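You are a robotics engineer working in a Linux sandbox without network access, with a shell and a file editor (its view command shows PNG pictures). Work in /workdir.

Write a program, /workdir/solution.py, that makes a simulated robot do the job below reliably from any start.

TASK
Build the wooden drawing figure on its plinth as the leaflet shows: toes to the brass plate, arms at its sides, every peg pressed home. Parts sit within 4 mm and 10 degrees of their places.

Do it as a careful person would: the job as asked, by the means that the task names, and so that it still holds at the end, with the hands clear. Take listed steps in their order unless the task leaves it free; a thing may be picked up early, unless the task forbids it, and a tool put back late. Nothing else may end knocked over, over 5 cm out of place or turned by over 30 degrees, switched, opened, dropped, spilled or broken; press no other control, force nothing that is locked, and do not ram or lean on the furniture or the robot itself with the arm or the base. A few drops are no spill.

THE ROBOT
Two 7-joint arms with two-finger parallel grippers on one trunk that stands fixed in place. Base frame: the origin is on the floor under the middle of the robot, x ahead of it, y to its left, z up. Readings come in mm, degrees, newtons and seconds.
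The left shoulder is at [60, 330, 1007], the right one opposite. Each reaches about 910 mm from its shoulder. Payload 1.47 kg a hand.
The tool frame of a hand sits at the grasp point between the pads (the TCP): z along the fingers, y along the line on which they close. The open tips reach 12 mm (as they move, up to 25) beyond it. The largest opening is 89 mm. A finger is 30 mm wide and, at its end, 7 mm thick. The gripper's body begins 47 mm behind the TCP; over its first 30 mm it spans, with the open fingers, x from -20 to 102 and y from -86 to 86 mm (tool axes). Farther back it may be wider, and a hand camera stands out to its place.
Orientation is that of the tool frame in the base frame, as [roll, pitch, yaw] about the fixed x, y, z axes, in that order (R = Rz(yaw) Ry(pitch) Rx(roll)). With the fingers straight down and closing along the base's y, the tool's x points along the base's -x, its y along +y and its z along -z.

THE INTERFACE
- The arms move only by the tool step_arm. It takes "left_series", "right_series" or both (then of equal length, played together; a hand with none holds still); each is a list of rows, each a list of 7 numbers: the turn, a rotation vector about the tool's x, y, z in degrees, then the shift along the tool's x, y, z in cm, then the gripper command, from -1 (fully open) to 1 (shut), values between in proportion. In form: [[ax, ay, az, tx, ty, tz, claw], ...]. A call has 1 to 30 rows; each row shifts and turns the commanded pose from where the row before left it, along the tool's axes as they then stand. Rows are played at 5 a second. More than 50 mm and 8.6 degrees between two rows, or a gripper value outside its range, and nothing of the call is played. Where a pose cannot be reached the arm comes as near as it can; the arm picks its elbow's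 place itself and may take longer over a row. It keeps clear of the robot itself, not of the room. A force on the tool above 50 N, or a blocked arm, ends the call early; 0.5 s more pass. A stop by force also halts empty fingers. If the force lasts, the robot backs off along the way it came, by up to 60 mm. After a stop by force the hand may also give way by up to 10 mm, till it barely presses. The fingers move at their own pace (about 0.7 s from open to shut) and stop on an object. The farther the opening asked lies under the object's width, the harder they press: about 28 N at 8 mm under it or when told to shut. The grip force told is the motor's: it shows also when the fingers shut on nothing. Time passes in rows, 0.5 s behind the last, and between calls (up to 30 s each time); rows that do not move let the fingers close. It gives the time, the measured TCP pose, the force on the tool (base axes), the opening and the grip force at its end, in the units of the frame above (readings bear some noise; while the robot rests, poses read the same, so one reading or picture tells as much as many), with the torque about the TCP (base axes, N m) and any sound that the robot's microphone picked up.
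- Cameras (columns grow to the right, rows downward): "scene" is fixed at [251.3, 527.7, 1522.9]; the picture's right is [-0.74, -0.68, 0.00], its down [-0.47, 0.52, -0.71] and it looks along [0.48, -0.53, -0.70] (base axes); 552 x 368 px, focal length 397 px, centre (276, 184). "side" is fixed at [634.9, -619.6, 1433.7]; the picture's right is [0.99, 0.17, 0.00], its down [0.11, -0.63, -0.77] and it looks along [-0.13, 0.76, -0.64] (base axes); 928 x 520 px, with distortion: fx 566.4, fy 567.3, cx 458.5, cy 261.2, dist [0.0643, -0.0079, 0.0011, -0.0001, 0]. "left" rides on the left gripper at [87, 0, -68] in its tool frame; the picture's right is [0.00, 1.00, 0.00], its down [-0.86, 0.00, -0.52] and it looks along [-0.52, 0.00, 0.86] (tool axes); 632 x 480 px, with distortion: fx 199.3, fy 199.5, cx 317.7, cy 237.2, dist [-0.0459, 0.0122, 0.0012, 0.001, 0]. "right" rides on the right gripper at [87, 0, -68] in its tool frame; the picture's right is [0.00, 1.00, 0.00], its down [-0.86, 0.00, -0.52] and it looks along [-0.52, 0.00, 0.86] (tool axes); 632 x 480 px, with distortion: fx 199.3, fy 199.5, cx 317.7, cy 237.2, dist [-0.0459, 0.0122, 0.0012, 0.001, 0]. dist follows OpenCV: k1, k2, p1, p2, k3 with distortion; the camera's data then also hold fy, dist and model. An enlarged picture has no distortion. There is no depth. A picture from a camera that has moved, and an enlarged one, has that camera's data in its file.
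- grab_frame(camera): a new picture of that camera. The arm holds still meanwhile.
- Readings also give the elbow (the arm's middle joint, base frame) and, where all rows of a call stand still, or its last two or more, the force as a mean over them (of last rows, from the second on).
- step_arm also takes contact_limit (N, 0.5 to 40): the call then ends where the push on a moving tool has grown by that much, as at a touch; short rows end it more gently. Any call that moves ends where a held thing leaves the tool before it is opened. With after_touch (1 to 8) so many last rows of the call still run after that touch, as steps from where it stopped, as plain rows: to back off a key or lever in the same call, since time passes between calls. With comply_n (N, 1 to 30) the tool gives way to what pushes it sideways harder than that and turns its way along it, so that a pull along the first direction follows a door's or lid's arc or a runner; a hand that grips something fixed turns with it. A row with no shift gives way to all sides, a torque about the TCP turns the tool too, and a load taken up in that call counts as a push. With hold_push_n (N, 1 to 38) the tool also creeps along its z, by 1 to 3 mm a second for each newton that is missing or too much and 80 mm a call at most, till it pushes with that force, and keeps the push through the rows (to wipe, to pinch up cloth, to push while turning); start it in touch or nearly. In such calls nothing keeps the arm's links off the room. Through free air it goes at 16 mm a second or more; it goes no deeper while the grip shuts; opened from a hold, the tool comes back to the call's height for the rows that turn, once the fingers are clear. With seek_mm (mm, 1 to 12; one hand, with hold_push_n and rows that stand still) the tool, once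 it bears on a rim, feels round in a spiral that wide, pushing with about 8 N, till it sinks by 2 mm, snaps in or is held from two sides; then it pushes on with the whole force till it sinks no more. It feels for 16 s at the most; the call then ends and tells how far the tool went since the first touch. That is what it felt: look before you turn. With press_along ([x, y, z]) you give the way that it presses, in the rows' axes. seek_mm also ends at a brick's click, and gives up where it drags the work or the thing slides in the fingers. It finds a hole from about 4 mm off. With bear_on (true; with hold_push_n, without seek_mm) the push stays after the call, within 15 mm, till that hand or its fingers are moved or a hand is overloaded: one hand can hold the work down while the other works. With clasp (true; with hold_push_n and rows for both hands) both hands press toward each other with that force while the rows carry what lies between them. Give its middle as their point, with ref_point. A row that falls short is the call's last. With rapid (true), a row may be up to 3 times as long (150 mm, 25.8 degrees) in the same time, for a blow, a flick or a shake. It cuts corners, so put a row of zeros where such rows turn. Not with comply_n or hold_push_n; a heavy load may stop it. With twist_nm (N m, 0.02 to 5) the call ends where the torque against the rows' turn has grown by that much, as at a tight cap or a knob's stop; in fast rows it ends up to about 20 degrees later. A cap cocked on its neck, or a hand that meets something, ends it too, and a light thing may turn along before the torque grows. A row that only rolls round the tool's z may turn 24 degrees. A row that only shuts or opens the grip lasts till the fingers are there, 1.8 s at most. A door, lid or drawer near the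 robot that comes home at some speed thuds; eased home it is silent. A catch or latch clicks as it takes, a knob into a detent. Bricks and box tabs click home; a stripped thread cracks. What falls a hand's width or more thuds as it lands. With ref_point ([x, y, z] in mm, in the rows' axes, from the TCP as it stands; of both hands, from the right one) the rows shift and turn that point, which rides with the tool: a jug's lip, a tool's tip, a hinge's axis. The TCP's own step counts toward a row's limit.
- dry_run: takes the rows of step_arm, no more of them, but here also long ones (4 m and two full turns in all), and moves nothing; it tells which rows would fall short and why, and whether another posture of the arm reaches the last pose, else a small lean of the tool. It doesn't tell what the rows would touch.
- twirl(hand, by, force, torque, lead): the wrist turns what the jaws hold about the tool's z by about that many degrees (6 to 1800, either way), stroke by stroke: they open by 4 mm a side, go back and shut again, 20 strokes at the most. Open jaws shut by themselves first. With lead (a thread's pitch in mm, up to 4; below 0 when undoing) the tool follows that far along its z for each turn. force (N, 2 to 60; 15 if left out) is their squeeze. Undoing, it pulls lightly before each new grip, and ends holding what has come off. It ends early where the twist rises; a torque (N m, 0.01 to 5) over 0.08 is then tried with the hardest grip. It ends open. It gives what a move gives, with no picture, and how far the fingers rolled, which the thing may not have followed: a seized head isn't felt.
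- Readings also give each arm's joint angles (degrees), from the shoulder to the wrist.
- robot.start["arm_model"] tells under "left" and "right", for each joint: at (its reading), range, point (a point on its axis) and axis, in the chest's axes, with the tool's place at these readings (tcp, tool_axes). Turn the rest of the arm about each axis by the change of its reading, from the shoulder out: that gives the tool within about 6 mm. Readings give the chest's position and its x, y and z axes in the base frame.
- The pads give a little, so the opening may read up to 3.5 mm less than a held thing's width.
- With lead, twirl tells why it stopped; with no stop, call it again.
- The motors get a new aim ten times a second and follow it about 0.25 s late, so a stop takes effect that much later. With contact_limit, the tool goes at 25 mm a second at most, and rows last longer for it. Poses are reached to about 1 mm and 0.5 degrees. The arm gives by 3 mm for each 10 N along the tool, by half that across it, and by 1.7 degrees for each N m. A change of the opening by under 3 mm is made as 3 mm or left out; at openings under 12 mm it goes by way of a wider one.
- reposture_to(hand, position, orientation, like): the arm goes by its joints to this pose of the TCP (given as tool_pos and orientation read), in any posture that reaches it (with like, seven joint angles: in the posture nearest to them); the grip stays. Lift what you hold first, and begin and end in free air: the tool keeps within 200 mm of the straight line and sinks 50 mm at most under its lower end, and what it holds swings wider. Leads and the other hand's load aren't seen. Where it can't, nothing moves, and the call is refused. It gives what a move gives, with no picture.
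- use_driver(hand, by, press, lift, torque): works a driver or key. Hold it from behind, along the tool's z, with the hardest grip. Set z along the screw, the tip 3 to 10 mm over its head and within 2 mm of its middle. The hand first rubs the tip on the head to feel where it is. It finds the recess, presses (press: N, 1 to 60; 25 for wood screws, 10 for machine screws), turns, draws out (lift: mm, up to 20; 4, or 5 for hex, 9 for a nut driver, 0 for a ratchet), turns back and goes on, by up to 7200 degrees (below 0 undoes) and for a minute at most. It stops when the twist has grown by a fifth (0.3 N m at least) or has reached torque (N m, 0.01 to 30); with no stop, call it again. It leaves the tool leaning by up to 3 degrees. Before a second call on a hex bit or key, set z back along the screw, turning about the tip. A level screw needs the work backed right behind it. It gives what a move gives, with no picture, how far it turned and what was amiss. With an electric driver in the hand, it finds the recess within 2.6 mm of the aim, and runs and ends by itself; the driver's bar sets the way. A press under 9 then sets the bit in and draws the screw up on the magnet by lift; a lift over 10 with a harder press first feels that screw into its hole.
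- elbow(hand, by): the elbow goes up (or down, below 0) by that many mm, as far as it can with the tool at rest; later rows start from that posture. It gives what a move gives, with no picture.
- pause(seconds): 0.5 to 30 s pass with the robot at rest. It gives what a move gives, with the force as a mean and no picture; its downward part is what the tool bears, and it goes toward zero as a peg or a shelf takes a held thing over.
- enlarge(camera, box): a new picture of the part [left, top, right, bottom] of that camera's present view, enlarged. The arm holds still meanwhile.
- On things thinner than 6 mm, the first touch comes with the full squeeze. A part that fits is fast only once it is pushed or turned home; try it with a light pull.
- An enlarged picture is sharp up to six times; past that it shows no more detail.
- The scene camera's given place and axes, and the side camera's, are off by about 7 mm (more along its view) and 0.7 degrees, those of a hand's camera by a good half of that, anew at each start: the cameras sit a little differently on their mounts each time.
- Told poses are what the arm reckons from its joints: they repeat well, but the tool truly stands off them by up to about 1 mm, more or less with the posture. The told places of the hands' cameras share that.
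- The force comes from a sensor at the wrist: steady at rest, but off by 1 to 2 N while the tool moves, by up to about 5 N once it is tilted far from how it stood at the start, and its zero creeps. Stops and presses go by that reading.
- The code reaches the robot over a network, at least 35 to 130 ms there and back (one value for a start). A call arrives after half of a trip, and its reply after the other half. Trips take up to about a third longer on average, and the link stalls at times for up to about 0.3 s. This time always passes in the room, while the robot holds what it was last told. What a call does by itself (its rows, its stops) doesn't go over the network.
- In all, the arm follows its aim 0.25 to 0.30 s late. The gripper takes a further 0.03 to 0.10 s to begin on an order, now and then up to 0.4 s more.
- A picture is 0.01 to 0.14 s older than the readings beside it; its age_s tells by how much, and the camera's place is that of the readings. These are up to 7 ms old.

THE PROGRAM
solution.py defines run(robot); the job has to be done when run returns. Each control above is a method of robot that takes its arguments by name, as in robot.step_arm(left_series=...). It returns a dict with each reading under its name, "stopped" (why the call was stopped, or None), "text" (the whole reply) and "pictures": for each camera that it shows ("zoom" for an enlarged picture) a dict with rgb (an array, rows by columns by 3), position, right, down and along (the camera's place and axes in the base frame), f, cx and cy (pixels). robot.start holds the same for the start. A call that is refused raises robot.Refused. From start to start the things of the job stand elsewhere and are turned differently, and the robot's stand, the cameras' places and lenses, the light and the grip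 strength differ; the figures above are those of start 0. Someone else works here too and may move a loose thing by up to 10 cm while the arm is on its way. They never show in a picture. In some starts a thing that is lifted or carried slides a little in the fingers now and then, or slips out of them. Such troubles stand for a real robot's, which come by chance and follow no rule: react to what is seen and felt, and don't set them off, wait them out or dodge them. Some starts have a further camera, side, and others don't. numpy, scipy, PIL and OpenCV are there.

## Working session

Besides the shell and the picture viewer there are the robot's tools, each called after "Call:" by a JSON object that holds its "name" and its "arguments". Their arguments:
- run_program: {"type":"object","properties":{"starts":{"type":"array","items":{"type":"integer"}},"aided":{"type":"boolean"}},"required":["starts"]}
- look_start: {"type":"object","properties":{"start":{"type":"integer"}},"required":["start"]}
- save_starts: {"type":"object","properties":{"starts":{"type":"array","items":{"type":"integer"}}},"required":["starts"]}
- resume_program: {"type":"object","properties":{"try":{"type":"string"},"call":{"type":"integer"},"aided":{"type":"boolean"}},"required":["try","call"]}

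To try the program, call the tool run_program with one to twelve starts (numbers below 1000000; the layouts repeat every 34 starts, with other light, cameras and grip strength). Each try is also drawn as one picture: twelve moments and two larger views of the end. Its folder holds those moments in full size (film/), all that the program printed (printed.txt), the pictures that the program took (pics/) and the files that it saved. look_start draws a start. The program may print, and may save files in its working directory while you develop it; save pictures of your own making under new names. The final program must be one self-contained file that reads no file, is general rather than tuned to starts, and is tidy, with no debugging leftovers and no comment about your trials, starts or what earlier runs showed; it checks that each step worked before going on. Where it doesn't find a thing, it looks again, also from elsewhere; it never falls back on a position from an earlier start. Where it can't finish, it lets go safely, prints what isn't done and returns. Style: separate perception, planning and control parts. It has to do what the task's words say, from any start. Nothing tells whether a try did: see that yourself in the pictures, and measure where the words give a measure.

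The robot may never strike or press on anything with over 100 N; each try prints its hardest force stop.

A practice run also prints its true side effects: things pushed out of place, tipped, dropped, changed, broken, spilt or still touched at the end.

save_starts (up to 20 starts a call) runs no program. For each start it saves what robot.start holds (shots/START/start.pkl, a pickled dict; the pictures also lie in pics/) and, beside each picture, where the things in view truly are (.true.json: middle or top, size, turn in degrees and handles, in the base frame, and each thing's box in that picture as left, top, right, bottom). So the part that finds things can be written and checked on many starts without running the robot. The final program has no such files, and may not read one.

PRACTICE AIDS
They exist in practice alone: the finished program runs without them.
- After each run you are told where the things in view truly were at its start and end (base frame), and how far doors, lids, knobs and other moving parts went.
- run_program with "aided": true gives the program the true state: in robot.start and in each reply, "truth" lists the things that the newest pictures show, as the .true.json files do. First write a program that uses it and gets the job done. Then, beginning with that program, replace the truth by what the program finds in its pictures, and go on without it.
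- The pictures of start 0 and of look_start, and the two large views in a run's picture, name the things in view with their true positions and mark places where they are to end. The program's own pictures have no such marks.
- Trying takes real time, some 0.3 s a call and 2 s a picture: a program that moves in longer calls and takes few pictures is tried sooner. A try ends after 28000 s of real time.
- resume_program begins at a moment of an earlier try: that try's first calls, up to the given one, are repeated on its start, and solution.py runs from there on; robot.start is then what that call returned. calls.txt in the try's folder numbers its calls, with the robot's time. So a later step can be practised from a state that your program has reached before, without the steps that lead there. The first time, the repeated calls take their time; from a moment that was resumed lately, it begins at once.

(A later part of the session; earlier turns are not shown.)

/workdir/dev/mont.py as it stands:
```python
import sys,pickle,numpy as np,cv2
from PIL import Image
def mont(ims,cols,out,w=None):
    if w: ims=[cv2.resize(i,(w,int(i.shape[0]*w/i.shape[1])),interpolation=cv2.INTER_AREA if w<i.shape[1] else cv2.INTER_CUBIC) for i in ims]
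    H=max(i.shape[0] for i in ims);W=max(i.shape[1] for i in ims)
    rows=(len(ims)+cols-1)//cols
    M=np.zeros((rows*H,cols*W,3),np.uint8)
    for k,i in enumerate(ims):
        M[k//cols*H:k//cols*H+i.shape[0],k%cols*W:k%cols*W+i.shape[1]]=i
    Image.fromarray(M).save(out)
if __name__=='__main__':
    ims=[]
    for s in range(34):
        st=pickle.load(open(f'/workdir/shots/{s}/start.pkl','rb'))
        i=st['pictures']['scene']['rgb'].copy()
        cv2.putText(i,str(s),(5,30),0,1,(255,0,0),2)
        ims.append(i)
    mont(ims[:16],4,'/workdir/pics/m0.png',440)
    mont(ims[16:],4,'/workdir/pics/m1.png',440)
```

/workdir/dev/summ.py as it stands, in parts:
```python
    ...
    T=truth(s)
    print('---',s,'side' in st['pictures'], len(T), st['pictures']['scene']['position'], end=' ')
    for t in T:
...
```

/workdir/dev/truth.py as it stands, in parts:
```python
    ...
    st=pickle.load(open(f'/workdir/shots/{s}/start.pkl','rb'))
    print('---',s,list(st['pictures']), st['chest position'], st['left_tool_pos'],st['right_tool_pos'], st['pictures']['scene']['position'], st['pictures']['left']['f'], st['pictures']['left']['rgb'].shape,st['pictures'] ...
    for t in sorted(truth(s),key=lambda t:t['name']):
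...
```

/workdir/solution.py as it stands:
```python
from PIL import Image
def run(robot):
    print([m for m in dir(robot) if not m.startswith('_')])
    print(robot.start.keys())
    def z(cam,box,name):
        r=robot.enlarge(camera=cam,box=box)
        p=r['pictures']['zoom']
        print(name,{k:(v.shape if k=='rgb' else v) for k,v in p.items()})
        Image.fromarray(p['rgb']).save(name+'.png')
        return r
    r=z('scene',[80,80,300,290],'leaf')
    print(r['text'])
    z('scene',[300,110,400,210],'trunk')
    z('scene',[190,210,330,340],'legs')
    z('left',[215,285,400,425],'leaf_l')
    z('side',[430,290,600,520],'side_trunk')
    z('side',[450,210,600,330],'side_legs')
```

View /workdir/pics/m0.png

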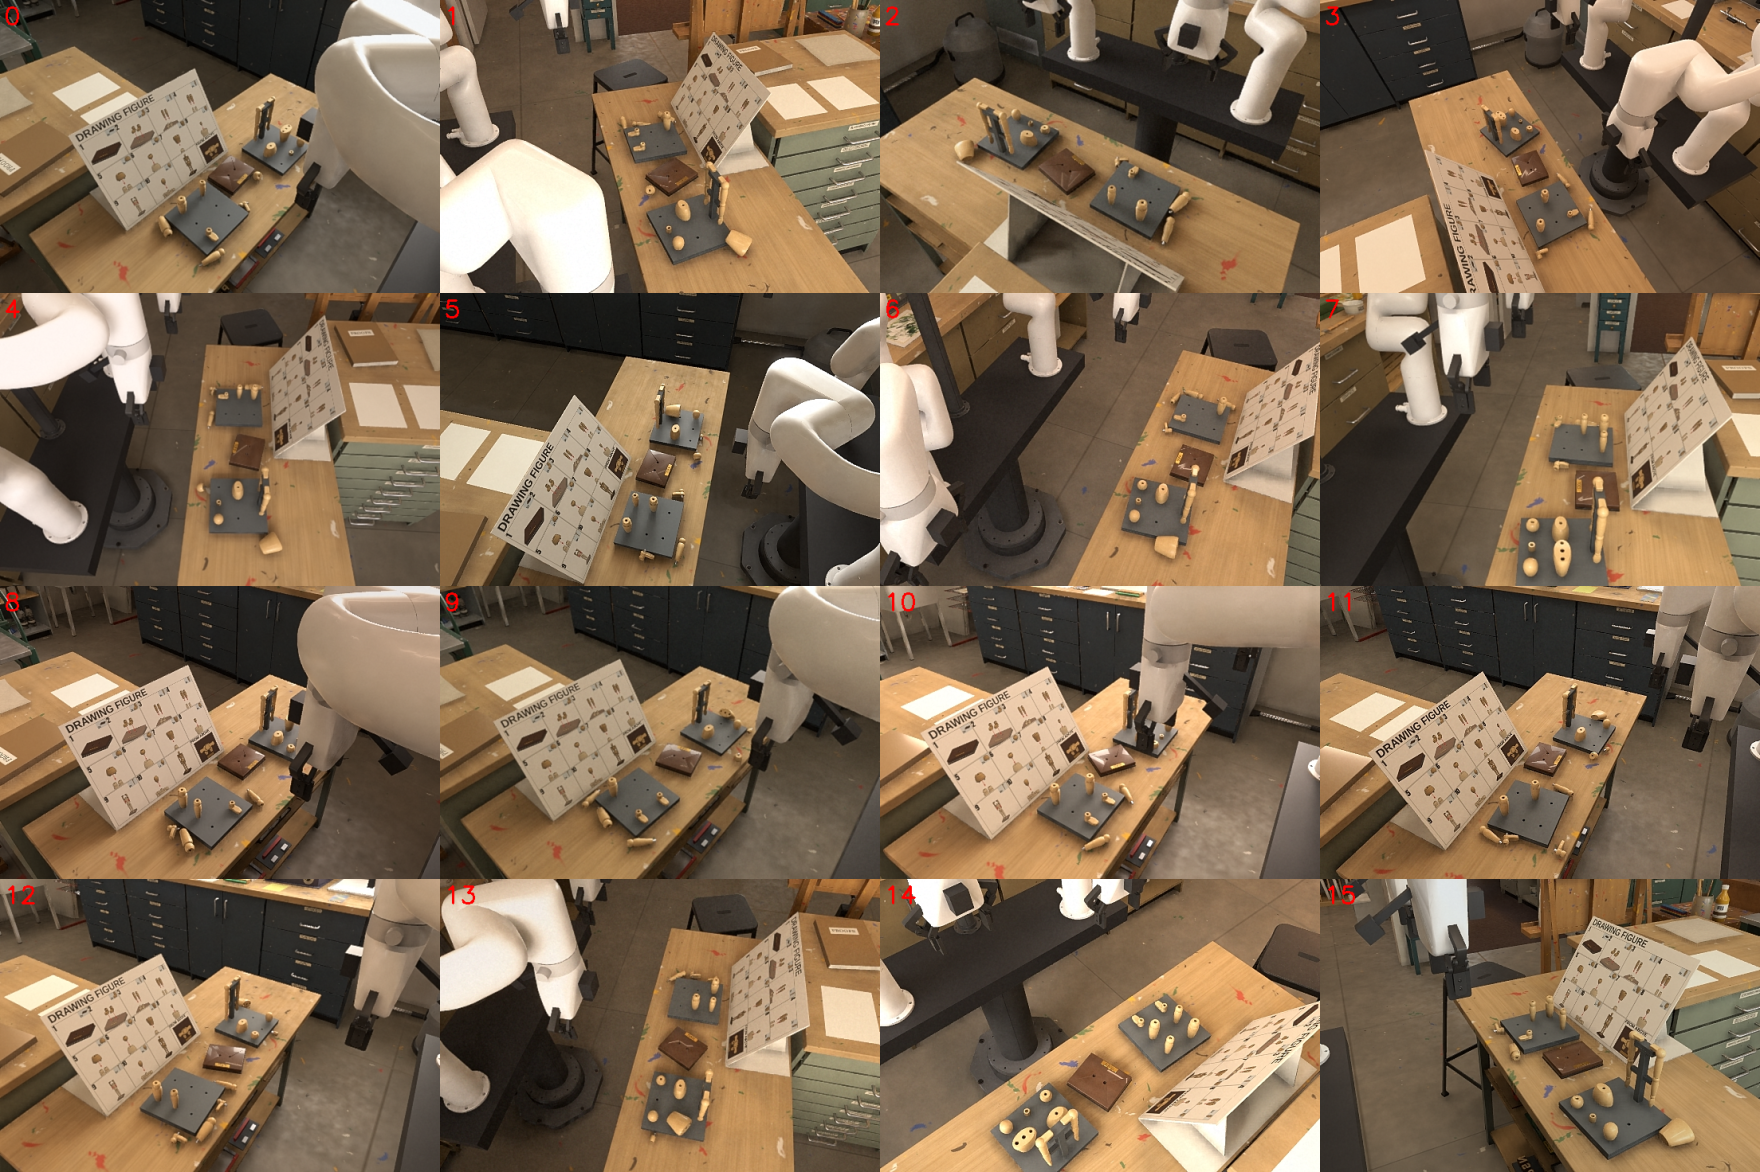

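View /workdir/pics/m1.png

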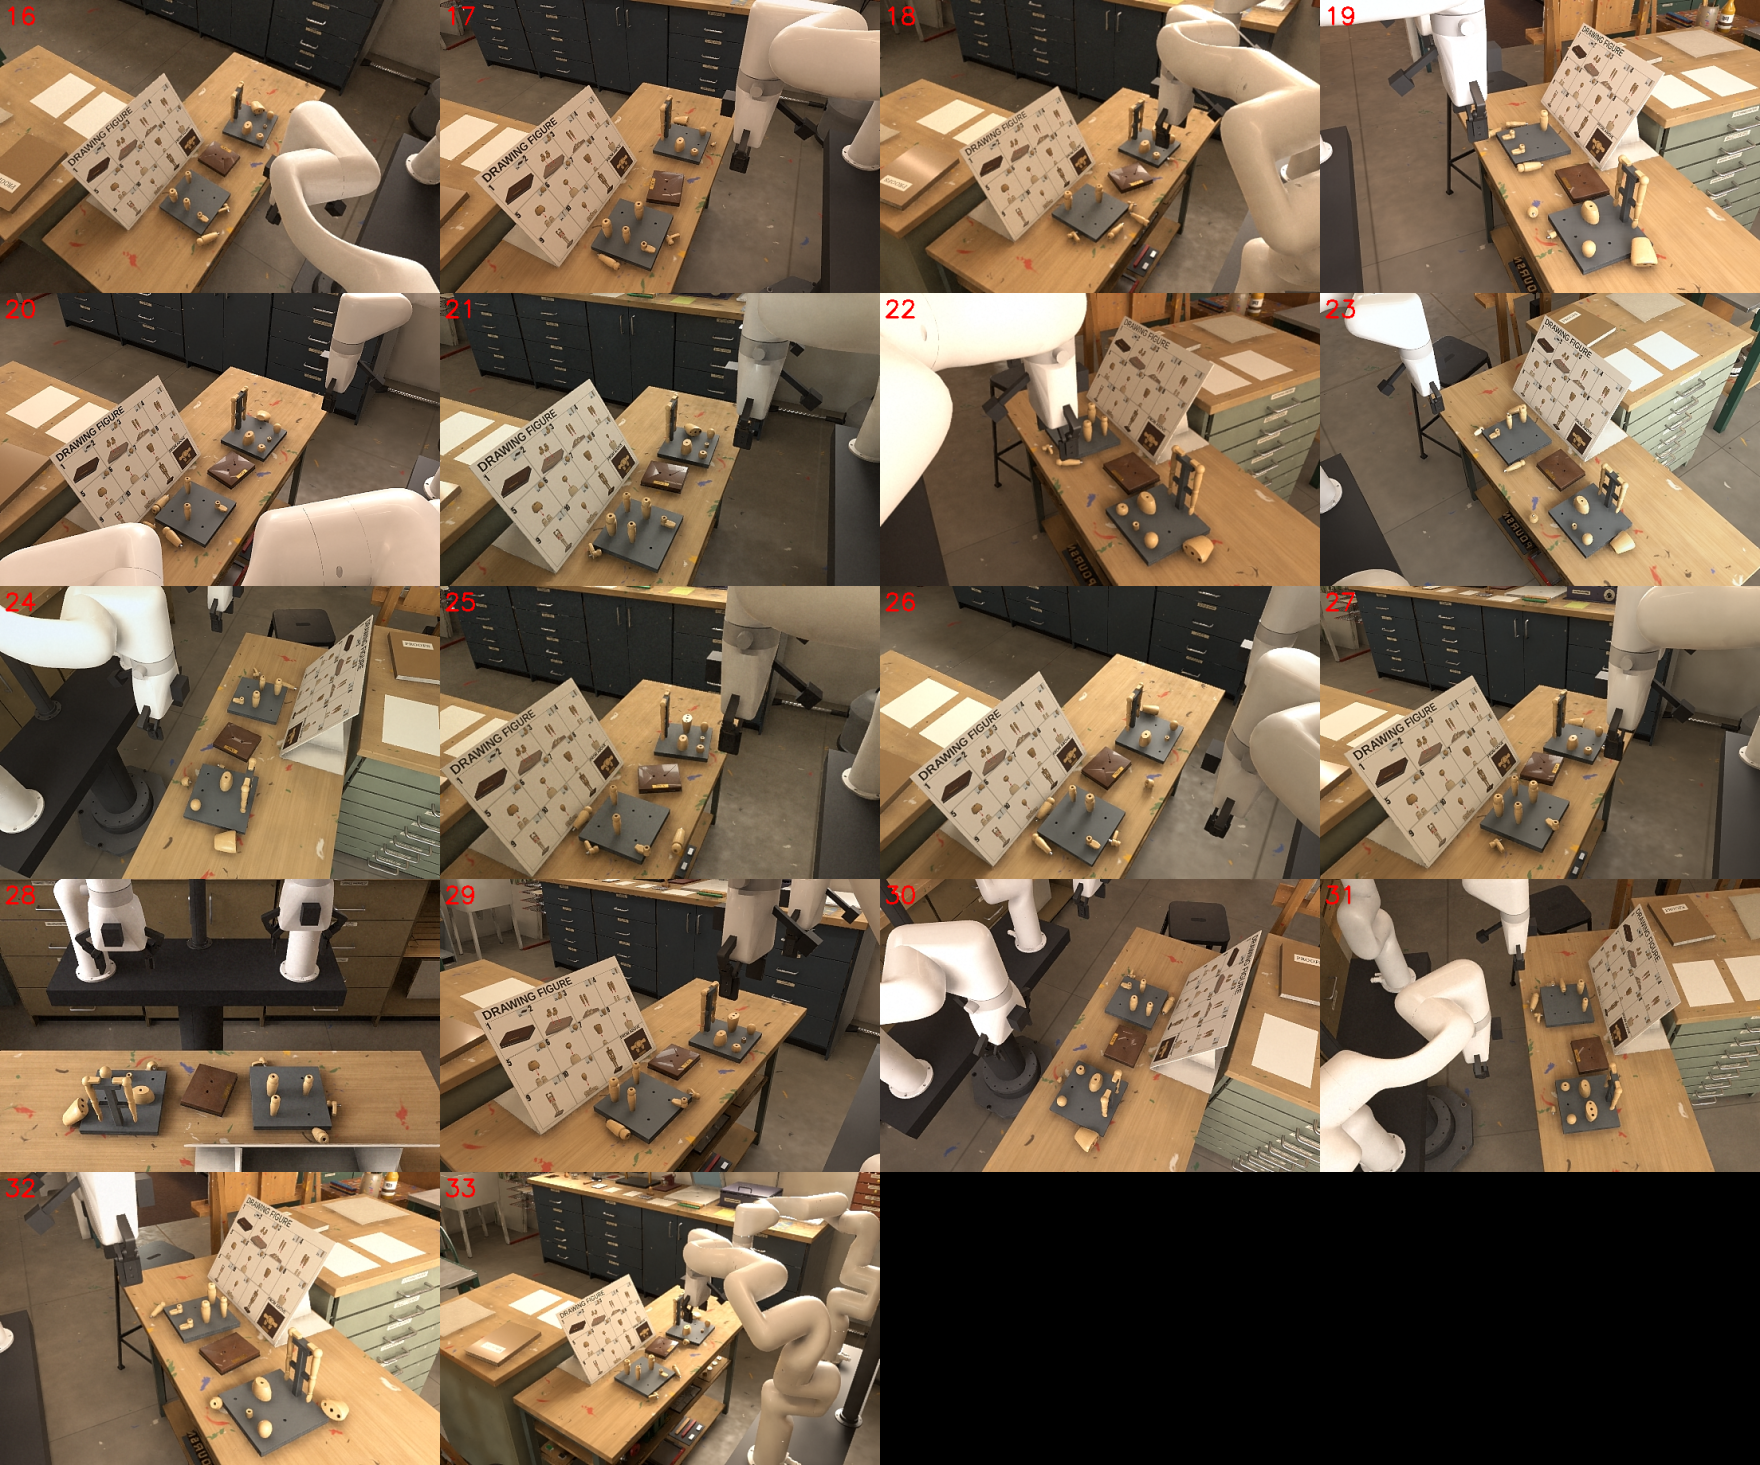

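```bash
cd /workdir; which gcc cc g++ clang tcc; python3 -m pip list 2>/dev/null | head -40; cat > dev/base.py <<'E'
import time, pickle
import numpy as np
from scipy.spatial.transform import Rotation as Rot
from PIL import Image

def pose(R=None,p=None):
    T=np.eye(4)
    if R is not None: T[:3,:3]=R
    if p is not None: T[:3,3]=p
    return T
def rot(axis,deg):
    a=np.eye(3)['xyz'.index(axis)] if isinstance(axis,str) else np.asarray(axis,float)/np.linalg.norm(axis)
    return Rot.from_rotvec(a*np.radians(deg)).as_matrix()
def toolR(yaw,tilt=0):
    """yaw: heading of tool +x when upright; tilt>0 camera up"""
    return rot('z',yaw)@np.diag([1.,-1,-1])@rot('y',tilt)
CAMP=np.array([87.,0,-68]); CAMD=np.array([-0.5175,0,0.8557])
class Bot:
    def __init__(s,robot):
        s.r=robot; s.last=dict(robot.start); s.claw={'left':-1.,'right':-1.}; s.n=0; s.log=[]
    def upd(s,r):
        s.last.update(r); return r
    def T(s,h):
        return pose(Rot.from_euler('xyz',s.last[h+'_orientation'],degrees=True).as_matrix(),s.last[h+'_tool_pos'])
    def rows(s,h,T1,mm=40,deg=8,T0=None):
        T0=s.T(h) if T0 is None else T0
        rv=Rot.from_matrix(T0[:3,:3].T@T1[:3,:3]).as_rotvec()
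        d=T1[:3,3]-T0[:3,3]
        n=max(1,int(np.ceil(max(np.linalg.norm(d)/mm,np.degrees(np.linalg.norm(rv))/deg))))
        out=[]
        for i in range(n):
            R=T0[:3,:3]@Rot.from_rotvec(rv*i/n).as_matrix()
            out.append([*np.degrees(rv/n),*(R.T@d/n/10),s.claw[h]])
        return [[float(v) for v in r] for r in out]
    def move(s,h,T1,mm=40,deg=8,**kw):
        rows=s.rows(h,T1,mm,deg)
        for i in range(0,len(rows),30):
            r=s.upd(s.r.step_arm(**{h+'_series':rows[i:i+30]},**kw))
            if r['stopped']: print('STOP',r['stopped']); break
        return r
    def err(s,h,T1):
        T=s.T(h); return np.round(T[:3,3]-T1[:3,3],2), round(float(np.degrees(Rot.from_matrix(T[:3,:3].T@T1[:3,:3]).magnitude())),2)
    def grip(s,h,w):
        s.claw[h]=float(np.clip(1-2*w/88.8,-1,1))
        return s.upd(s.r.step_arm(**{h+'_series':[[0,0,0,0,0,0,s.claw[h]]]}))
    def repose(s,h,T1,like=None):
        kw={} if like is None else {'like':[float(v) for v in like]}
        return s.upd(s.r.reposture_to(hand=h,position=[float(v) for v in T1[:3,3]],orientation=[float(v) for v in Rot.from_matrix(T1[:3,:3]).as_euler('xyz',degrees=True)],**kw))
    def view(s,target,yaw,tilt,dist):
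        R=toolR(yaw,tilt); c=np.array(target,float)-R@CAMD*dist
        return pose(R,c-R@CAMP)
    def zoom(s,h,name,k=3,c=None):
        p=s.r.start['pictures'][h]; H,W=p['rgb'].shape[:2]
        cx,cy=(p['cx'],p['cy']) if c is None else c
        w,hh=W/k/2,H/k/2
        cx=min(max(cx,w),W-w); cy=min(max(cy,hh),H-hh)
        r=s.r.enlarge(camera=h,box=[cx-w,cy-hh,cx+w,cy+hh])
        d=dict(r['pictures']['zoom']); d['cam']=h; d['truth']=r.get('truth')
        for a in('left','right'): d['T'+a]=s.T(a); d['open'+a]=s.last[a+'_opening']; d['q'+a]=s.last[a+'_joint angles']
        pickle.dump(d,open(name+'.pkl','wb'))
        return d
    def pix(s,h,X):
        if h in('left','right'):
            T=s.T(h); x=T[:3,:3].T@(np.array(X,float)-T[:3,3])-CAMP
            v=np.array([x[1],x@np.array([-0.8557,0,-0.5175]),x@CAMD])
        else:
            p=s.r.start['pictures'][h]; x=np.array(X,float)-p['position']; v=np.array([x@p['right'],x@p['down'],x@p['along']])
        p=s.r.start['pictures'][h]
        return p['cx']+p['f']*v[0]/v[2],p['cy']+p['f']*v[1]/v[2]
E
cat > dev/e1.py <<'E'
def run(robot):
    b=Bot(robot)
    tr={}
    for t in robot.start['truth']: tr.setdefault(t['name'],[]).append(t)
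    print({k:[t['centre'] for t in v] for k,v in tr.items()})
    t0=time.time()
    for h,tg,nm in(('left',[590,200,750],'L'),('right',[620,-180,750],'R')):
        for i,(yaw,tilt,d) in enumerate([(180,31,330),(180,0,330),(130,10,330),(230,10,330)]):
            T=b.view(tg,yaw,tilt,d)
            r=b.move(h,T); print(time.time()-t0,b.err(h,T),b.last[h+'_joint angles'],r['time'],list(r.get('pictures',{})))
            if i==0: print(r['text'])
            r=b.move(h,T); print(time.time()-t0,b.err(h,T))
            b.zoom(h,f'{nm}{i}',3); print(time.time()-t0)
        b.move(h,pose(toolR(180),[380,300 if h=='left' else -300,1100]))
E
cat dev/base.py dev/e1.py > solution.py
```

```text
which: no gcc in (/usr/local/sbin:/usr/local/bin:/usr/sbin:/usr/bin:/sbin:/bin)
which: no cc in (/usr/local/sbin:/usr/local/bin:/usr/sbin:/usr/bin:/sbin:/bin)
which: no g++ in (/usr/local/sbin:/usr/local/bin:/usr/sbin:/usr/bin:/sbin:/bin)
which: no clang in (/usr/local/sbin:/usr/local/bin:/usr/sbin:/usr/bin:/sbin:/bin)
which: no tcc in (/usr/local/sbin:/usr/local/bin:/usr/sbin:/usr/bin:/sbin:/bin)
```

Call:
{"name": "run_program", "arguments": {"starts": [11], "aided": true}}

```text
start 11: the program ran to its end; ended at 36 s after 26 calls; force stops 0; side effects: none; picture: runs/004_start11/film.png
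truly, at the start (base frame, mm): figure plinth middle [713.0, 33.0, 749.0], turned -87.0 degrees; wooden pelvis middle [650.0, -109.0, 770.0], turned -93.0 degrees; wooden arm middle [715.0, -123.0, 840.0], turned 87.0 degrees; wooden arm middle [712.0, -182.0, 840.0], turned -93.0 degrees; wooden foot middle [657.0, 341.0, 749.0], turned 73.0 degrees; wooden shin middle [706.0, 356.0, 749.0], turned 87.0 degrees; wooden thigh middle [707.0, 287.0, 786.0], turned -85.0 degrees; wooden foot middle [532.0, 308.0, 749.0], turned 140.0 degrees; wooden shin middle [609.0, 130.0, 749.0], turned -84.0 degrees; wooden thigh middle [660.0, 202.0, 786.0], turned -85.0 degrees; waist ball middle [574.0, -46.0, 751.0], turned 129.0 degrees; wooden chest piece middle [637.0, -253.0, 764.0], turned -5.0 degrees; wooden neck middle [552.0, -100.0, 747.0], turned -115.0 degrees; wooden head middle [587.0, -201.0, 771.0], turned -93.0 degrees; trunk board middle [648.0, -149.0, 821.0], turned -93.0 degrees
truly, at the end (base frame, mm): figure plinth middle [713.0, 33.0, 749.0], turned -87.0 degrees; wooden pelvis middle [650.0, -109.0, 770.0], turned -93.0 degrees; wooden arm middle [715.0, -123.0, 840.0], turned 87.0 degrees; wooden arm middle [712.0, -182.0, 840.0], turned -93.0 degrees; wooden foot middle [657.0, 341.0, 749.0], turned 73.0 degrees; wooden shin middle [706.0, 356.0, 749.0], turned 87.0 degrees; wooden thigh middle [707.0, 287.0, 786.0], turned -85.0 degrees; wooden foot middle [532.0, 308.0, 749.0], turned 140.0 degrees; wooden shin middle [609.0, 130.0, 749.0], turned -84.0 degrees; wooden thigh middle [660.0, 202.0, 786.0], turned -85.0 degrees; waist ball middle [574.0, -46.0, 751.0], turned 129.0 degrees; wooden chest piece middle [637.0, -253.0, 764.0],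 turned -5.0 degrees; wooden neck middle [552.0, -100.0, 747.0], turned -115.0 degrees; wooden head middle [587.0, -201.0, 771.0], turned -93.0 degrees
 -8.8, -16.8, 114.5, -2.6, 73.9, -149.9]
right_elbow: [74.0, -337.1, 1304.1]
left joints allow a turn about the tool's z of: [0.0, -350.0]
chest position: [0.1, 0.1, 1007.0]
chest axes: [[1.0, 0.0001, 0.0], [-0.0001, 1.0, 0.0], [0.0, 0.0, 1.0]]
1.0900931358337402 (array([-26.31,   0.4 ,  11.79]), 2.71)
1.5963070392608643
2.0600409507751465 (array([0.17, 0.1 , 0.22]), 0.22) [5.2, -0.6, 11.0, 118.0, 0.2, 62.7, -163.7] 5.3 []
2.364128589630127 (array([0.17, 0.1 , 0.32]), 0.36)
2.815669059753418
3.6883933544158936 (array([-1.2 , -1.58,  0.13]), 0.31) [-41.9, 74.3, 109.4, 91.2, -72.4, 118.3, -175.2] 9.6 []
4.075809717178345 (array([0.9 , 1.12, 0.13]), 0.39)
4.681992053985596
5.477139711380005 (array([-0.2 , -0.52, -0.97]), 0.59) [-43.5, 72.2, 105.2, 92.9, -61.1, 100.9, -73.3] 14.7 []
5.693926811218262 (array([0.1 , 0.28, 1.23]), 0.55)
6.180191993713379
7.403022766113281 (array([-46.91,  11.9 ,  12.39]), 6.8) [18.3, 55.9, -17.5, 28.4, 19.4, 120.5, -168.5] 19.6 []
time: 19.6
left_tool_pos: [380.4, 299.8, 1100.1]
left_orientation: [179.9, 0.0, 179.9]
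left_ft_force: [0.1, -0.3, -0.1]
left_moment: [0.03, 0.01, 0.01]
left_opening: 88.7
left_gripper_force: 0.0
left_joint angles: [-68.7, 77.3, 139.6, 115.9, -50.4, 125.0, -114.1]
left_elbow: [192.0, 575.9, 1111.0]
right_tool_pos: [611.7, -168.1, 989.3]
right_orientation: [179.8, -24.2, -179.9]
right_ft_force: [0.6, -0.2, -0.5]
right_moment: [0.02, 0.11, -0.03]
right_opening: 88.7
right_gripper_force: 0.1
right_joint angles: [18.3, 55.9, -17.5, 28.4, 19.4, 120.5, -168.5]
right_elbow: [322.1, -260.1, 1129.9]
right hand out of reach, approached as far as the arm can: row 5 (row 5: the arm is stretched; short by 12.0 mm and 2.0 degrees)
right joints allow a turn about the tool's z of: [350.0, -10.0]
chest position: [0.2, -0.0, 1007.0]
chest axes: [[1.0, 0.0, -0.0001], [0.0, 1.0, 0.0001], [0.0001, -0.0001, 1.0]]
7.657013177871704 (array([-46.31,  11.1 ,  12.09]), 6.7)
8.139533519744873
8.729874610900879 (array([-0.33, -0.5 ,  0.22]), 0.3) [26.7, 6.0, -9.7, 110.3, 1.1, 64.1, -163.1] 23.0 []
9.040090084075928 (array([ 0.48, -0.1 , -0.08]), 0.37)
9.493147611618042
10.174047231674194 (array([-0.8 , -0.08, -0.37]), 0.33) [25.2, 21.4, -11.9, 87.7, 13.6, 76.4, -119.7] 26.7 []
10.404452562332153 (array([0.4 , 0.62, 1.03]), 0.35)
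10.968753337860107
12.087395191192627 (array([-0.1 ,  1.78, -1.87]), 1.29) [-29.1, 85.0, 119.6, 80.5, -88.4, 130.1, -175.1] 31.7 []
12.433409690856934 (array([-1.1 ,  1.18, -1.57]), 1.29)
12.930761814117432
```

```bash
cd /workdir; head -30 runs/004_start11/printed.txt; python3 - <<'E'
import sys,pickle
sys.path.insert(0,'dev')
from mont import mont
mont([pickle.load(open(f'runs/004_start11/{n}{i}.pkl','rb'))['rgb'] for n in 'LR' for i in (0,1,2)],3,'pics/a.png')
E
```

```text
{'figure plinth': [[713.0, 33.0, 749.0]], 'wooden pelvis': [[650.0, -109.0, 770.0]], 'wooden arm': [[715.0, -123.0, 840.0], [712.0, -182.0, 840.0]], 'wooden foot': [[657.0, 341.0, 749.0], [532.0, 308.0, 749.0]], 'wooden shin': [[706.0, 356.0, 749.0], [609.0, 130.0, 749.0]], 'wooden thigh': [[707.0, 287.0, 786.0], [660.0, 202.0, 786.0]], 'waist ball': [[574.0, -46.0, 751.0]], 'wooden chest piece': [[637.0, -253.0, 764.0]], 'wooden neck': [[552.0, -100.0, 747.0]], 'wooden head': [[587.0, -201.0, 771.0]], 'trunk board': [[648.0, -149.0, 821.0]]}
0.8110547065734863 (array([-26.31,   0.7 ,  11.99]), 2.61) [14.9, 58.9, -19.3, 23.3, 21.0, 126.9, -171.3] 2.6 []
time: 2.6
left_tool_pos: [602.3, 200.7, 988.9]
left_orientation: [-179.8, -28.4, 179.7]
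left_ft_force: [0.4, -0.1, 0.9]
left_moment: [0.0, -0.02, 0.01]
left_opening: 88.7
left_gripper_force: 0.1
left_joint angles: [14.9, 58.9, -19.3, 23.3, 21.0, 126.9, -171.3]
left_elbow: [332.1, 276.0, 1115.9]
left hand out of reach, approached as far as the arm can: row 9 (row 9: the arm is stretched; short by 29.0 mm and 3.0 degrees)
right_tool_pos: [445.3, -126.6, 1036.8]
right_orientation: [-180.0, 0.0, 180.0]
right_ft_force: [0.3, 0.1, 0.0]
right_moment: [-0.02, 0.06, -0.01]
right_opening: 88.7
right_gripper_force: 0.1
right_joint angles: [45.9, -8.8, -16.8, 114.5, -2.6, 73.9, -149.9]
right_elbow: [74.0, -337.1, 1304.1]
left joints allow a turn about the tool's z of: [0.0, -350.0]
chest position: [0.1, 0.1, 1007.0]
chest axes: [[1.0, 0.0001, 0.0], [-0.0001, 1.0, 0.0], [0.0, 0.0, 1.0]]
1.0900931358337402 (array([-26.31,   0.4 ,  11.79]), 2.71)
1.5963070392608643
2.0600409507751465 (array([0.17, 0.1 , 0.22]), 0.22) [5.2, -0.6, 11.0, 118.0, 0.2, 62.7, -163.7] 5.3 []
2.364128589630127 (array([0.17, 0.1 , 0.32]), 0.36)
2.815669059753418
3.6883933544158936 (array([-1.2 , -1.58,  0.13]), 0.31) [-41.9, 74.3, 109.4, 91.2, -72.4, 118.3, -175.2] 9.6 []
4.075809717178345 (array([0.9 , 1.12, 0.13]), 0.39)
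```

View /workdir/pics/a.png

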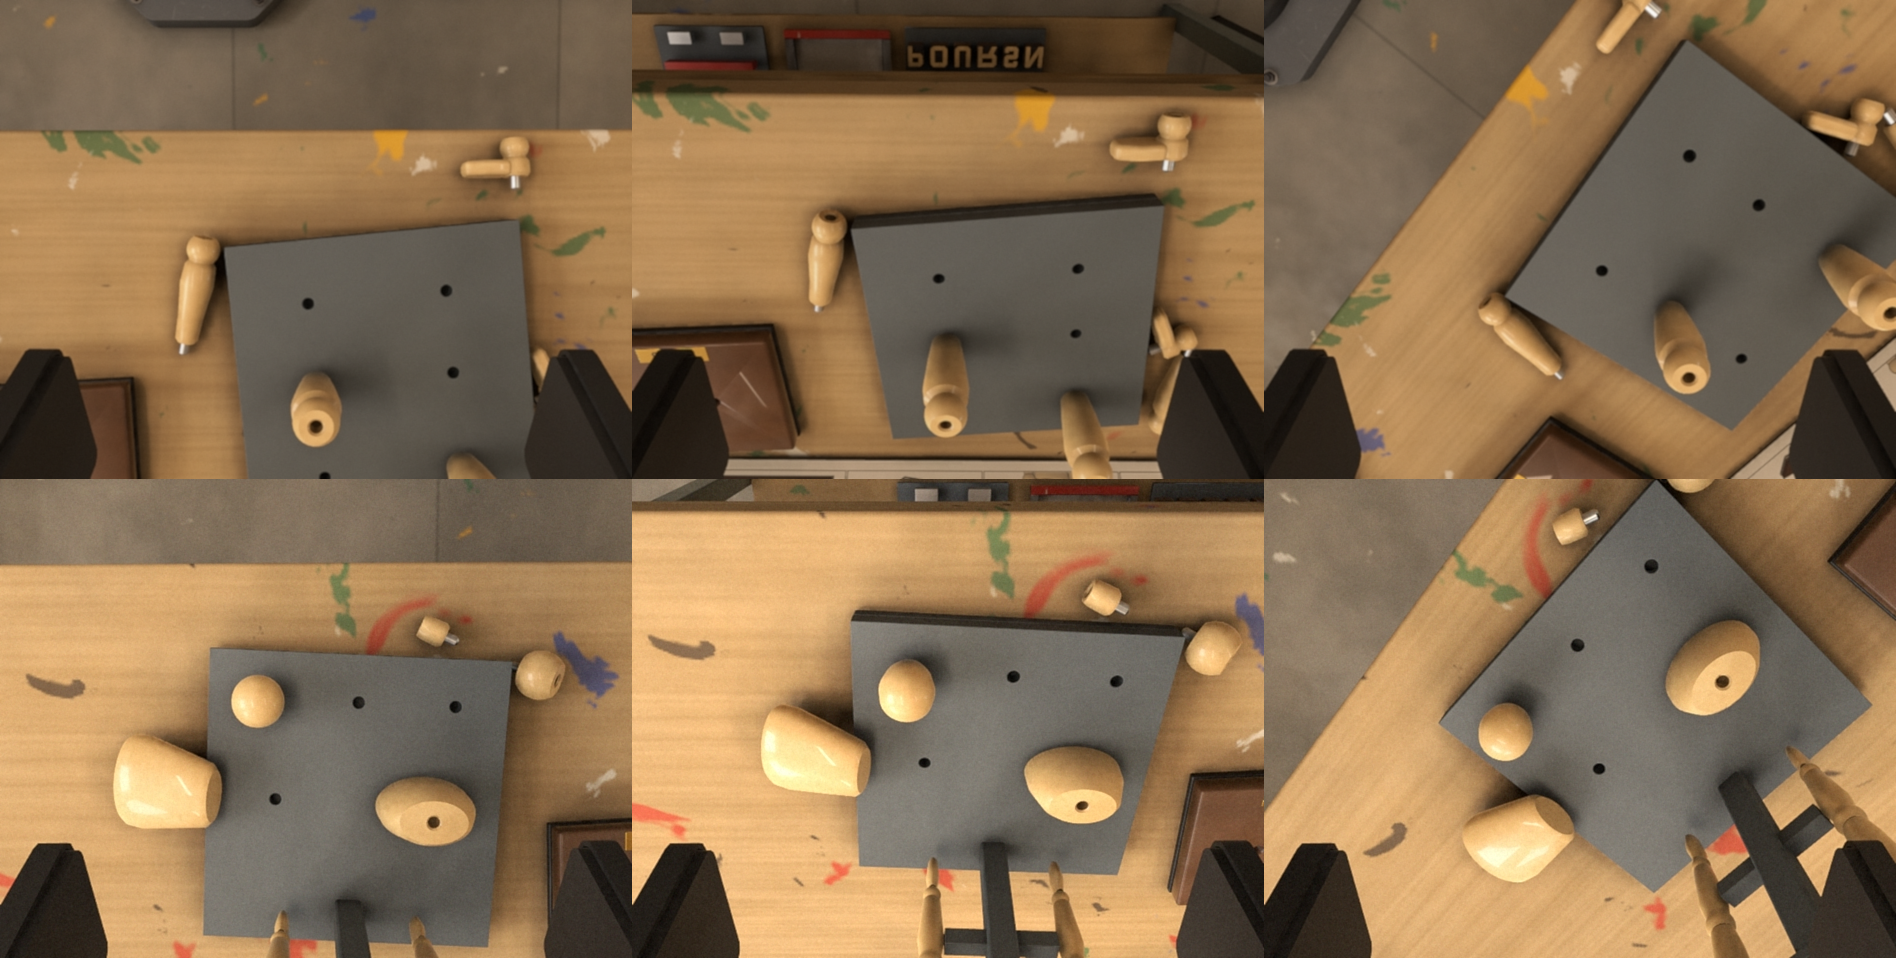

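```bash
cd /workdir; cat > dev/kin0.py <<'E'
import pickle,numpy as np
from scipy.spatial.transform import Rotation as Rot
np.set_printoptions(precision=3,suppress=True)
for s in (0,5,28):
  st=pickle.load(open(f'/workdir/shots/{s}/start.pkl','rb'))
  for h in('left','right'):
    m=st['arm_model'][h]
    P=np.array(m['point']);A=np.array(m['axis']);q=np.array(m['at'])
    T=np.eye(4);T[:3,:3]=np.array(m['tool_axes']).T;T[:3,3]=m['tcp']
    # bring to zero
    for j in range(7):
        R=Rot.from_rotvec(A[j]/np.linalg.norm(A[j])*np.radians(-q[j])).as_matrix()
        for k in range(j+1,7):
            P[k]=R@(P[k]-P[j])+P[j];A[k]=R@A[k]
        T[:3,3]=R@(T[:3,3]-P[j])+P[j];T[:3,:3]=R@T[:3,:3]
    print(s,h);print(np.c_[P,A]) if s==0 else None;print(T[:3])
E
python3 dev/kin0.py
```

```text
0 left
[[ 60.    330.      0.      0.      0.     -1.   ]
 [ 60.    330.      0.     -0.      1.      0.   ]
 [ 59.951 330.001 293.001   0.     -0.     -1.   ]
 [112.525 329.947 292.991   0.      1.      0.   ]
 [ 34.98  329.967 635.459   0.      0.     -1.   ]
 [ 34.98  329.967 635.459   0.      1.      0.   ]
 [-41.073 329.991 732.46   -0.      0.     -1.   ]]
[[ -1.     -0.      0.    -41.102]
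 [  0.     -1.     -0.    329.918]
 [  0.     -0.      1.    882.26 ]]
0 right
[[  60.    -330.       0.       0.       0.       1.   ]
 [  60.    -330.       0.      -0.       1.       0.   ]
 [  60.029 -330.031  293.023   -0.      -0.       1.   ]
 [ 112.487 -330.052  293.007   -0.       1.       0.   ]
 [  34.901 -330.072  635.518   -0.      -0.       1.   ]
 [  34.901 -330.072  635.518   -0.       1.       0.   ]
 [ -41.034 -330.054  732.571   -0.      -0.       1.   ]]
[[  -1.       0.      -0.     -41.047]
 [  -0.      -1.      -0.    -330.025]
 [  -0.      -0.       1.     882.371]]
5 left
[[ -1.     -0.      0.    -40.923]
 [  0.     -1.     -0.    329.998]
 [  0.     -0.      1.    882.313]]
5 right
[[  -1.       0.       0.     -41.021]
 [  -0.      -1.       0.    -330.009]
 [   0.       0.       1.     882.258]]
28 left
[[ -1.      0.     -0.    -40.811]
 [ -0.     -1.      0.    330.087]
 [ -0.      0.      1.    882.267]]
28 right
[[  -1.      -0.      -0.     -41.024]
 [   0.      -1.       0.    -329.972]
 [  -0.       0.       1.     882.376]]
```

```bash
cd /workdir; cat > dev/kin.py <<'E'
SIGNS={'left':np.array([-1,1,-1,1,-1,1,-1.]),'right':np.ones(7)}
LIM=np.array([[-175,175],[-116,118],[-175,175],[-3,181],[-175,175],[-95,178],[-175,175.]])
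UPPER=np.array([52.5,0,293.]);FORE=np.array([-77.5,0,342.5]);HAND=np.array([-76,0,246.8]);FLIP=np.diag([-1.,-1,1])
SH={'left':np.array([60,330,1007.]),'right':np.array([60,-330,1007.])}
def Rz(a):
    c,s=np.cos(a),np.sin(a);R=np.zeros(np.shape(a)+(3,3));R[...,0,0]=c;R[...,1,1]=c;R[...,0,1]=-s;R[...,1,0]=s;R[...,2,2]=1;return R
def Ry(a):
    c,s=np.cos(a),np.sin(a);R=np.zeros(np.shape(a)+(3,3));R[...,0,0]=c;R[...,2,2]=c;R[...,0,2]=s;R[...,2,0]=-s;R[...,1,1]=1;return R
def fk(h,q):
    a=np.radians(np.asarray(q,float))*SIGNS[h]
    R=Rz(a[...,0])@Ry(a[...,1])@Rz(a[...,2]);E=SH[h]+R@UPPER
    R=R@Ry(a[...,3]);W=E+R@FORE
    R=R@Rz(a[...,4])@Ry(a[...,5]);P=W+R@HAND
    return R@Rz(a[...,6])@FLIP,P,E,W
def ik(h,T,step=2.5,margin=6):
    a7=np.radians(np.arange(-175+margin,175-margin+.1,step))
    R6=T[:3,:3]@FLIP@Rz(-a7);W=T[:3,3]-R6@HAND;n=W-SH[h];d=np.linalg.norm(n,axis=1);n/=d[:,None]
    lu,lf=np.linalg.norm(UPPER),np.linalg.norm(FORE)
    c=(d*d-lu*lu-lf*lf)/(2*lu*lf);ok=abs(c)<1
    a4=np.arccos(np.clip(c,-1,1))+np.arctan2(UPPER[0],UPPER[2])-np.arctan2(FORE[0],FORE[2])
    w=(Ry(-a4)@UPPER+FORE)/d[:,None]
    y6=R6[:,:,1];ny=(n*y6).sum(1);yp=y6-ny[:,None]*n;s=np.linalg.norm(yp,axis=1)+1e-9;yp/=s[:,None]
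    k=-w[:,2]*ny/(s*np.abs(w[:,0])+1e-9);ok&=abs(k)<1
    out=[]
    for sg in(1,-1):
        m=k[:,None]*yp+sg*np.sqrt(np.clip(1-k*k,0,1))[:,None]*np.cross(n,yp)
        z4=w[:,2:3]*n+np.abs(w[:,0:1])*m
        x4=w[:,0:1]*n-np.sign(w[:,0:1])*w[:,2:3]*m
        R4=np.stack([x4,np.cross(z4,x4),z4],-1);R3=R4@Ry(-a4);Q=R4.transpose(0,2,1)@R6
        a5=np.arctan2(-Q[:,0,1],Q[:,1,1]);a6=np.arctan2(-Q[:,2,0],Q[:,2,2])
        a6=np.where(a6<-np.pi*.75,a6+2*np.pi,a6)
        for f in(1,-1):
            a2=f*np.arccos(np.clip(R3[:,2,2],-1,1));a1=np.arctan2(f*R3[:,1,2],f*R3[:,0,2]);a3=np.arctan2(f*R3[:,2,1],-f*R3[:,2,0])
            out.append((np.degrees(np.stack([a1,a2,a3,a4,a5,a6,a7],1))*SIGNS[h])[ok])
    q=np.concatenate(out)
    return q[((q>LIM[:,0]+margin)&(q<LIM[:,1]-margin)).all(1)]
def best_q(h,T,ref=None):
    q=ik(h,T)
    if len(q)==0: return None
    R,P,E,W=fk(h,q)
    cost=-E[:,2]/100+(q[:,0]/90)**2+(q[:,2]/90)**2+.3*(q[:,4]/90)**2+(np.maximum(0,25-abs(q[:,5]))/15)**2+(np.maximum(0,abs(q[:,6])-140)/25)**2+(np.maximum(0,45-q[:,3])/10)**2
    if ref is not None: cost+=(((q-ref)/120)**2).sum(1)
    return q[np.argmin(cost)]
E
cat dev/base.py dev/kin.py > dev/lib.py; cd dev; python3 - <<'E'
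from lib import *
np.set_printoptions(precision=1,suppress=True)
st=pickle.load(open('/workdir/shots/0/start.pkl','rb'))
for h in('left','right'):
    R,P,E,W=fk(h,st[h+'_joint angles']);print(P,st[h+'_tool_pos'],E)
    q=ik(h,pose(R,P));print(len(q),abs(fk(h,q)[1]-P).max(),abs(fk(h,q)[0]-R).max())
for p in([650,0,790],[650,0,950],[710,30,1060],[560,0,790]):
  print(p)
  for tilt in(-90,-45,-20,0,20,45,70,90):
    print('%4d'%tilt,end=' ')
    for yaw in range(0,360,15):
        T=pose(toolR(yaw,tilt),p); print(''.join(c if len(ik(h,T)) else '.' for h,c in(('left','L'),('right','R'))),end=' ')
    print()
T=pose(toolR(0,70),[650,0,790]);print(T,best_q('left',T))
T=pose(toolR(180,70),[650,0,790]);print(T,best_q('left',T))
E
```

```text
[ 348.6  179.3 1124.8] [348.4, 179.4, 1124.8] [  28.3  443.4 1280.4]
127 3.2477538525199634e-07 7.351464006771433e-10
[ 373.8 -114.3 1091.1] [373.6, -114.6, 1090.8] [  43.  -380.9 1299.8]
111 6.688774618623938e-07 2.242884896037911e-09
[650, 0, 790]
 -90 .. .. .. .. .. L. L. L. L. LR LR LR LR LR LR LR .R .R .R .R .. .. .. .. 
 -45 .. .. .. .. L. L. L. L. LR LR LR LR LR LR LR LR LR .R .R .R .R .. .. .. 
 -20 .. .. .. L. L. L. LR LR LR LR LR LR LR LR LR LR LR LR LR .R .R .R .. .. 
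   0 LR LR LR LR LR LR LR LR LR LR LR LR LR LR LR LR LR LR LR LR LR LR LR LR 
  20 LR LR LR LR LR LR LR .R .R .R .. .. .. .. .. L. L. L. LR LR LR LR LR LR 
  45 LR LR LR LR LR .R .R .R .R .. .. .. .. .. .. .. L. L. L. L. LR LR LR LR 
  70 LR LR LR LR .R .R .R .R .. .. .. .. .. .. .. .. .. L. L. L. L. LR LR LR 
  90 LR LR LR LR .R .R .R .R .. .. .. .. .. .. .. .. .. L. L. L. L. LR LR LR 
[650, 0, 950]
 -90 .. .. .. .. .. L. L. L. LR LR LR LR LR LR LR LR LR .R .R .R .. .. .. .. 
 -45 .. .. .. .. L. L. L. L. LR LR LR LR LR LR LR LR LR .R .R .R .R .. .. .. 
 -20 .. .. .. .. L. L. L. L. LR LR LR LR LR LR LR LR LR .R .R .R .R .. .. .. 
   0 LR LR LR LR LR LR LR LR LR LR LR LR LR LR LR LR LR LR LR LR LR LR LR LR 
  20 LR LR LR LR LR .R .R .R .R .. .. .. .. .. .. .. L. L. L. L. LR LR LR LR 
  45 LR LR LR LR LR .R .R .R .R .. .. .. .. .. .. .. L. L. L. L. LR LR LR LR 
  70 LR LR LR LR LR .R .R .R .R .. .. .. .. .. .. .. L. L. L. L. LR LR LR LR 
  90 LR LR LR LR LR .R .R .R .. .. .. .. .. .. .. .. .. L. L. L. LR LR LR LR 
[710, 30, 1060]
 -90 .. .. .. .. .. L. L. L. L. LR LR LR LR LR LR LR .R .R .R .. .. .. .. .. 
 -45 .. .. .. .. .. .. L. L. L. L. LR LR LR LR LR LR .R .R .R .. .. .. .. .. 
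 -20 .. .. .. .. .. .. .. .. L. L. L. L. L. LR .R .R .. .. .. .. .. .. .. .. 
   0 .. .. .. .. .. .. .. .. .. .. .. .. .. .. .. .. .. .. .. .. .. .. .. .. 
  20 L. LR .R .R .. .. .. .. .. .. .. .. .. .. .. .. .. .. .. .. L. L. L. L. 
  45 LR LR LR LR .R .R .R .. .. .. .. .. .. .. .. .. .. .. L. L. L. L. LR LR 
  70 LR LR LR LR .R .R .R .. .. .. .. .. .. .. .. .. .. .. L. L. L. L. LR LR 
  90 LR LR LR LR .R .R .R .. .. .. .. .. .. .. .. .. .. L. L. L. L. LR LR LR 
[560, 0, 790]
 -90 .. .. .. .. L. L. L. L. LR LR LR LR LR LR LR LR LR .R .R .R .R .. .. .. 
 -45 .. .. L. L. L. L. LR LR LR LR LR LR LR LR LR LR LR LR LR .R .R .R .R .. 
 -20 LR LR LR LR LR LR LR LR LR LR LR LR LR LR LR LR LR LR LR LR LR LR LR LR 
   0 LR LR LR LR LR LR LR LR LR LR LR LR LR LR LR LR LR LR LR LR LR LR LR LR 
  20 LR LR LR LR LR LR LR LR LR LR LR LR LR LR LR LR LR LR LR LR LR LR LR LR 
  45 LR LR LR LR LR LR LR .R .R .R .R .. .. .. L. L. L. L. LR LR LR LR LR LR 
  70 LR LR LR LR LR .R .R .R .R .R .. .. .. .. .. L. L. L. L. L. LR LR LR LR 
  90 LR LR LR LR LR .R .R .R .R .. .. .. .. .. .. .. L. L. L. L. LR LR LR LR 
[[  0.3   0.    0.9 650. ]
 [  0.   -1.    0.    0. ]
 [  0.9   0.   -0.3 790. ]
 [  0.    0.    0.    1. ]] [  20.8   44.    19.4  107.3 -132.7   55.4  146.5]
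[[ -0.3   0.   -0.9 650. ]
 [  0.    1.    0.    0. ]
 [  0.9   0.   -0.3 790. ]
 [  0.    0.    0.    1. ]] None
```

```bash
cd /workdir; cat >> dev/kin.py <<'E'
def go(b,h,T,verbose=True):
    q0=np.array(b.last[h+'_joint angles']);q=best_q(h,T,q0)
    if q is None: print('no ik',h,T[:3,3]);return False
    t=b.last['time']
    try: r=b.repose(h,T,q)
    except b.r.Refused as e: print('refused',e);return False
    if verbose: print(h,'dq',np.round(q-q0),'qerr',np.round(np.array(b.last[h+'_joint angles'])-q,1),b.err(h,T),'dt',round(b.last['time']-t,1),r['stopped'])
    return True
E
cat dev/base.py dev/kin.py > dev/lib.py
cat > dev/e2.py <<'E'
def run(robot):
    b=Bot(robot)
    P=np.array([430,-100,960.])
    go(b,'left',b.view(P+[0,0,70],90,-59,380))
    print(b.last['text'])
    for yaw in(180,90):
        go(b,'right',pose(toolR(yaw),P))
        for w in(88.8,60,40,20,0):
            b.grip('right',w); print(w,b.last['right_opening'],b.last['right_gripper_force'],b.last['time'])
            b.zoom('left',f'g{yaw}_{int(w)}',2)
            if w in(88.8,0): b.zoom('left',f'gw{yaw}_{int(w)}',1.01)
            b.zoom('left',f'gz{yaw}_{int(w)}',6,b.pix('left',P+[0,0,20]))
            if yaw==180: b.zoom('right',f'own_{int(w)}',1.5)
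    b.grip('right',88.8)
    go(b,'left',pose(toolR(180),[400,300,1100]))
    for nm,tg in(('chest',[637,-253,764]),('ball',[574,-46,751]),('neck',[552,-100,747]),('pelvis',[650,-109,775]),('head',[587,-201,775])):
        for i,(yaw,tilt,d) in enumerate([(180,-15,230),(90,0,300),(240,-10,260)]):
            if go(b,'right',b.view(tg,yaw,tilt,d)): b.zoom('right',f'{nm}{i}',6)
E
cat dev/lib.py dev/e2.py > solution.py
```

```text
(no output)
```

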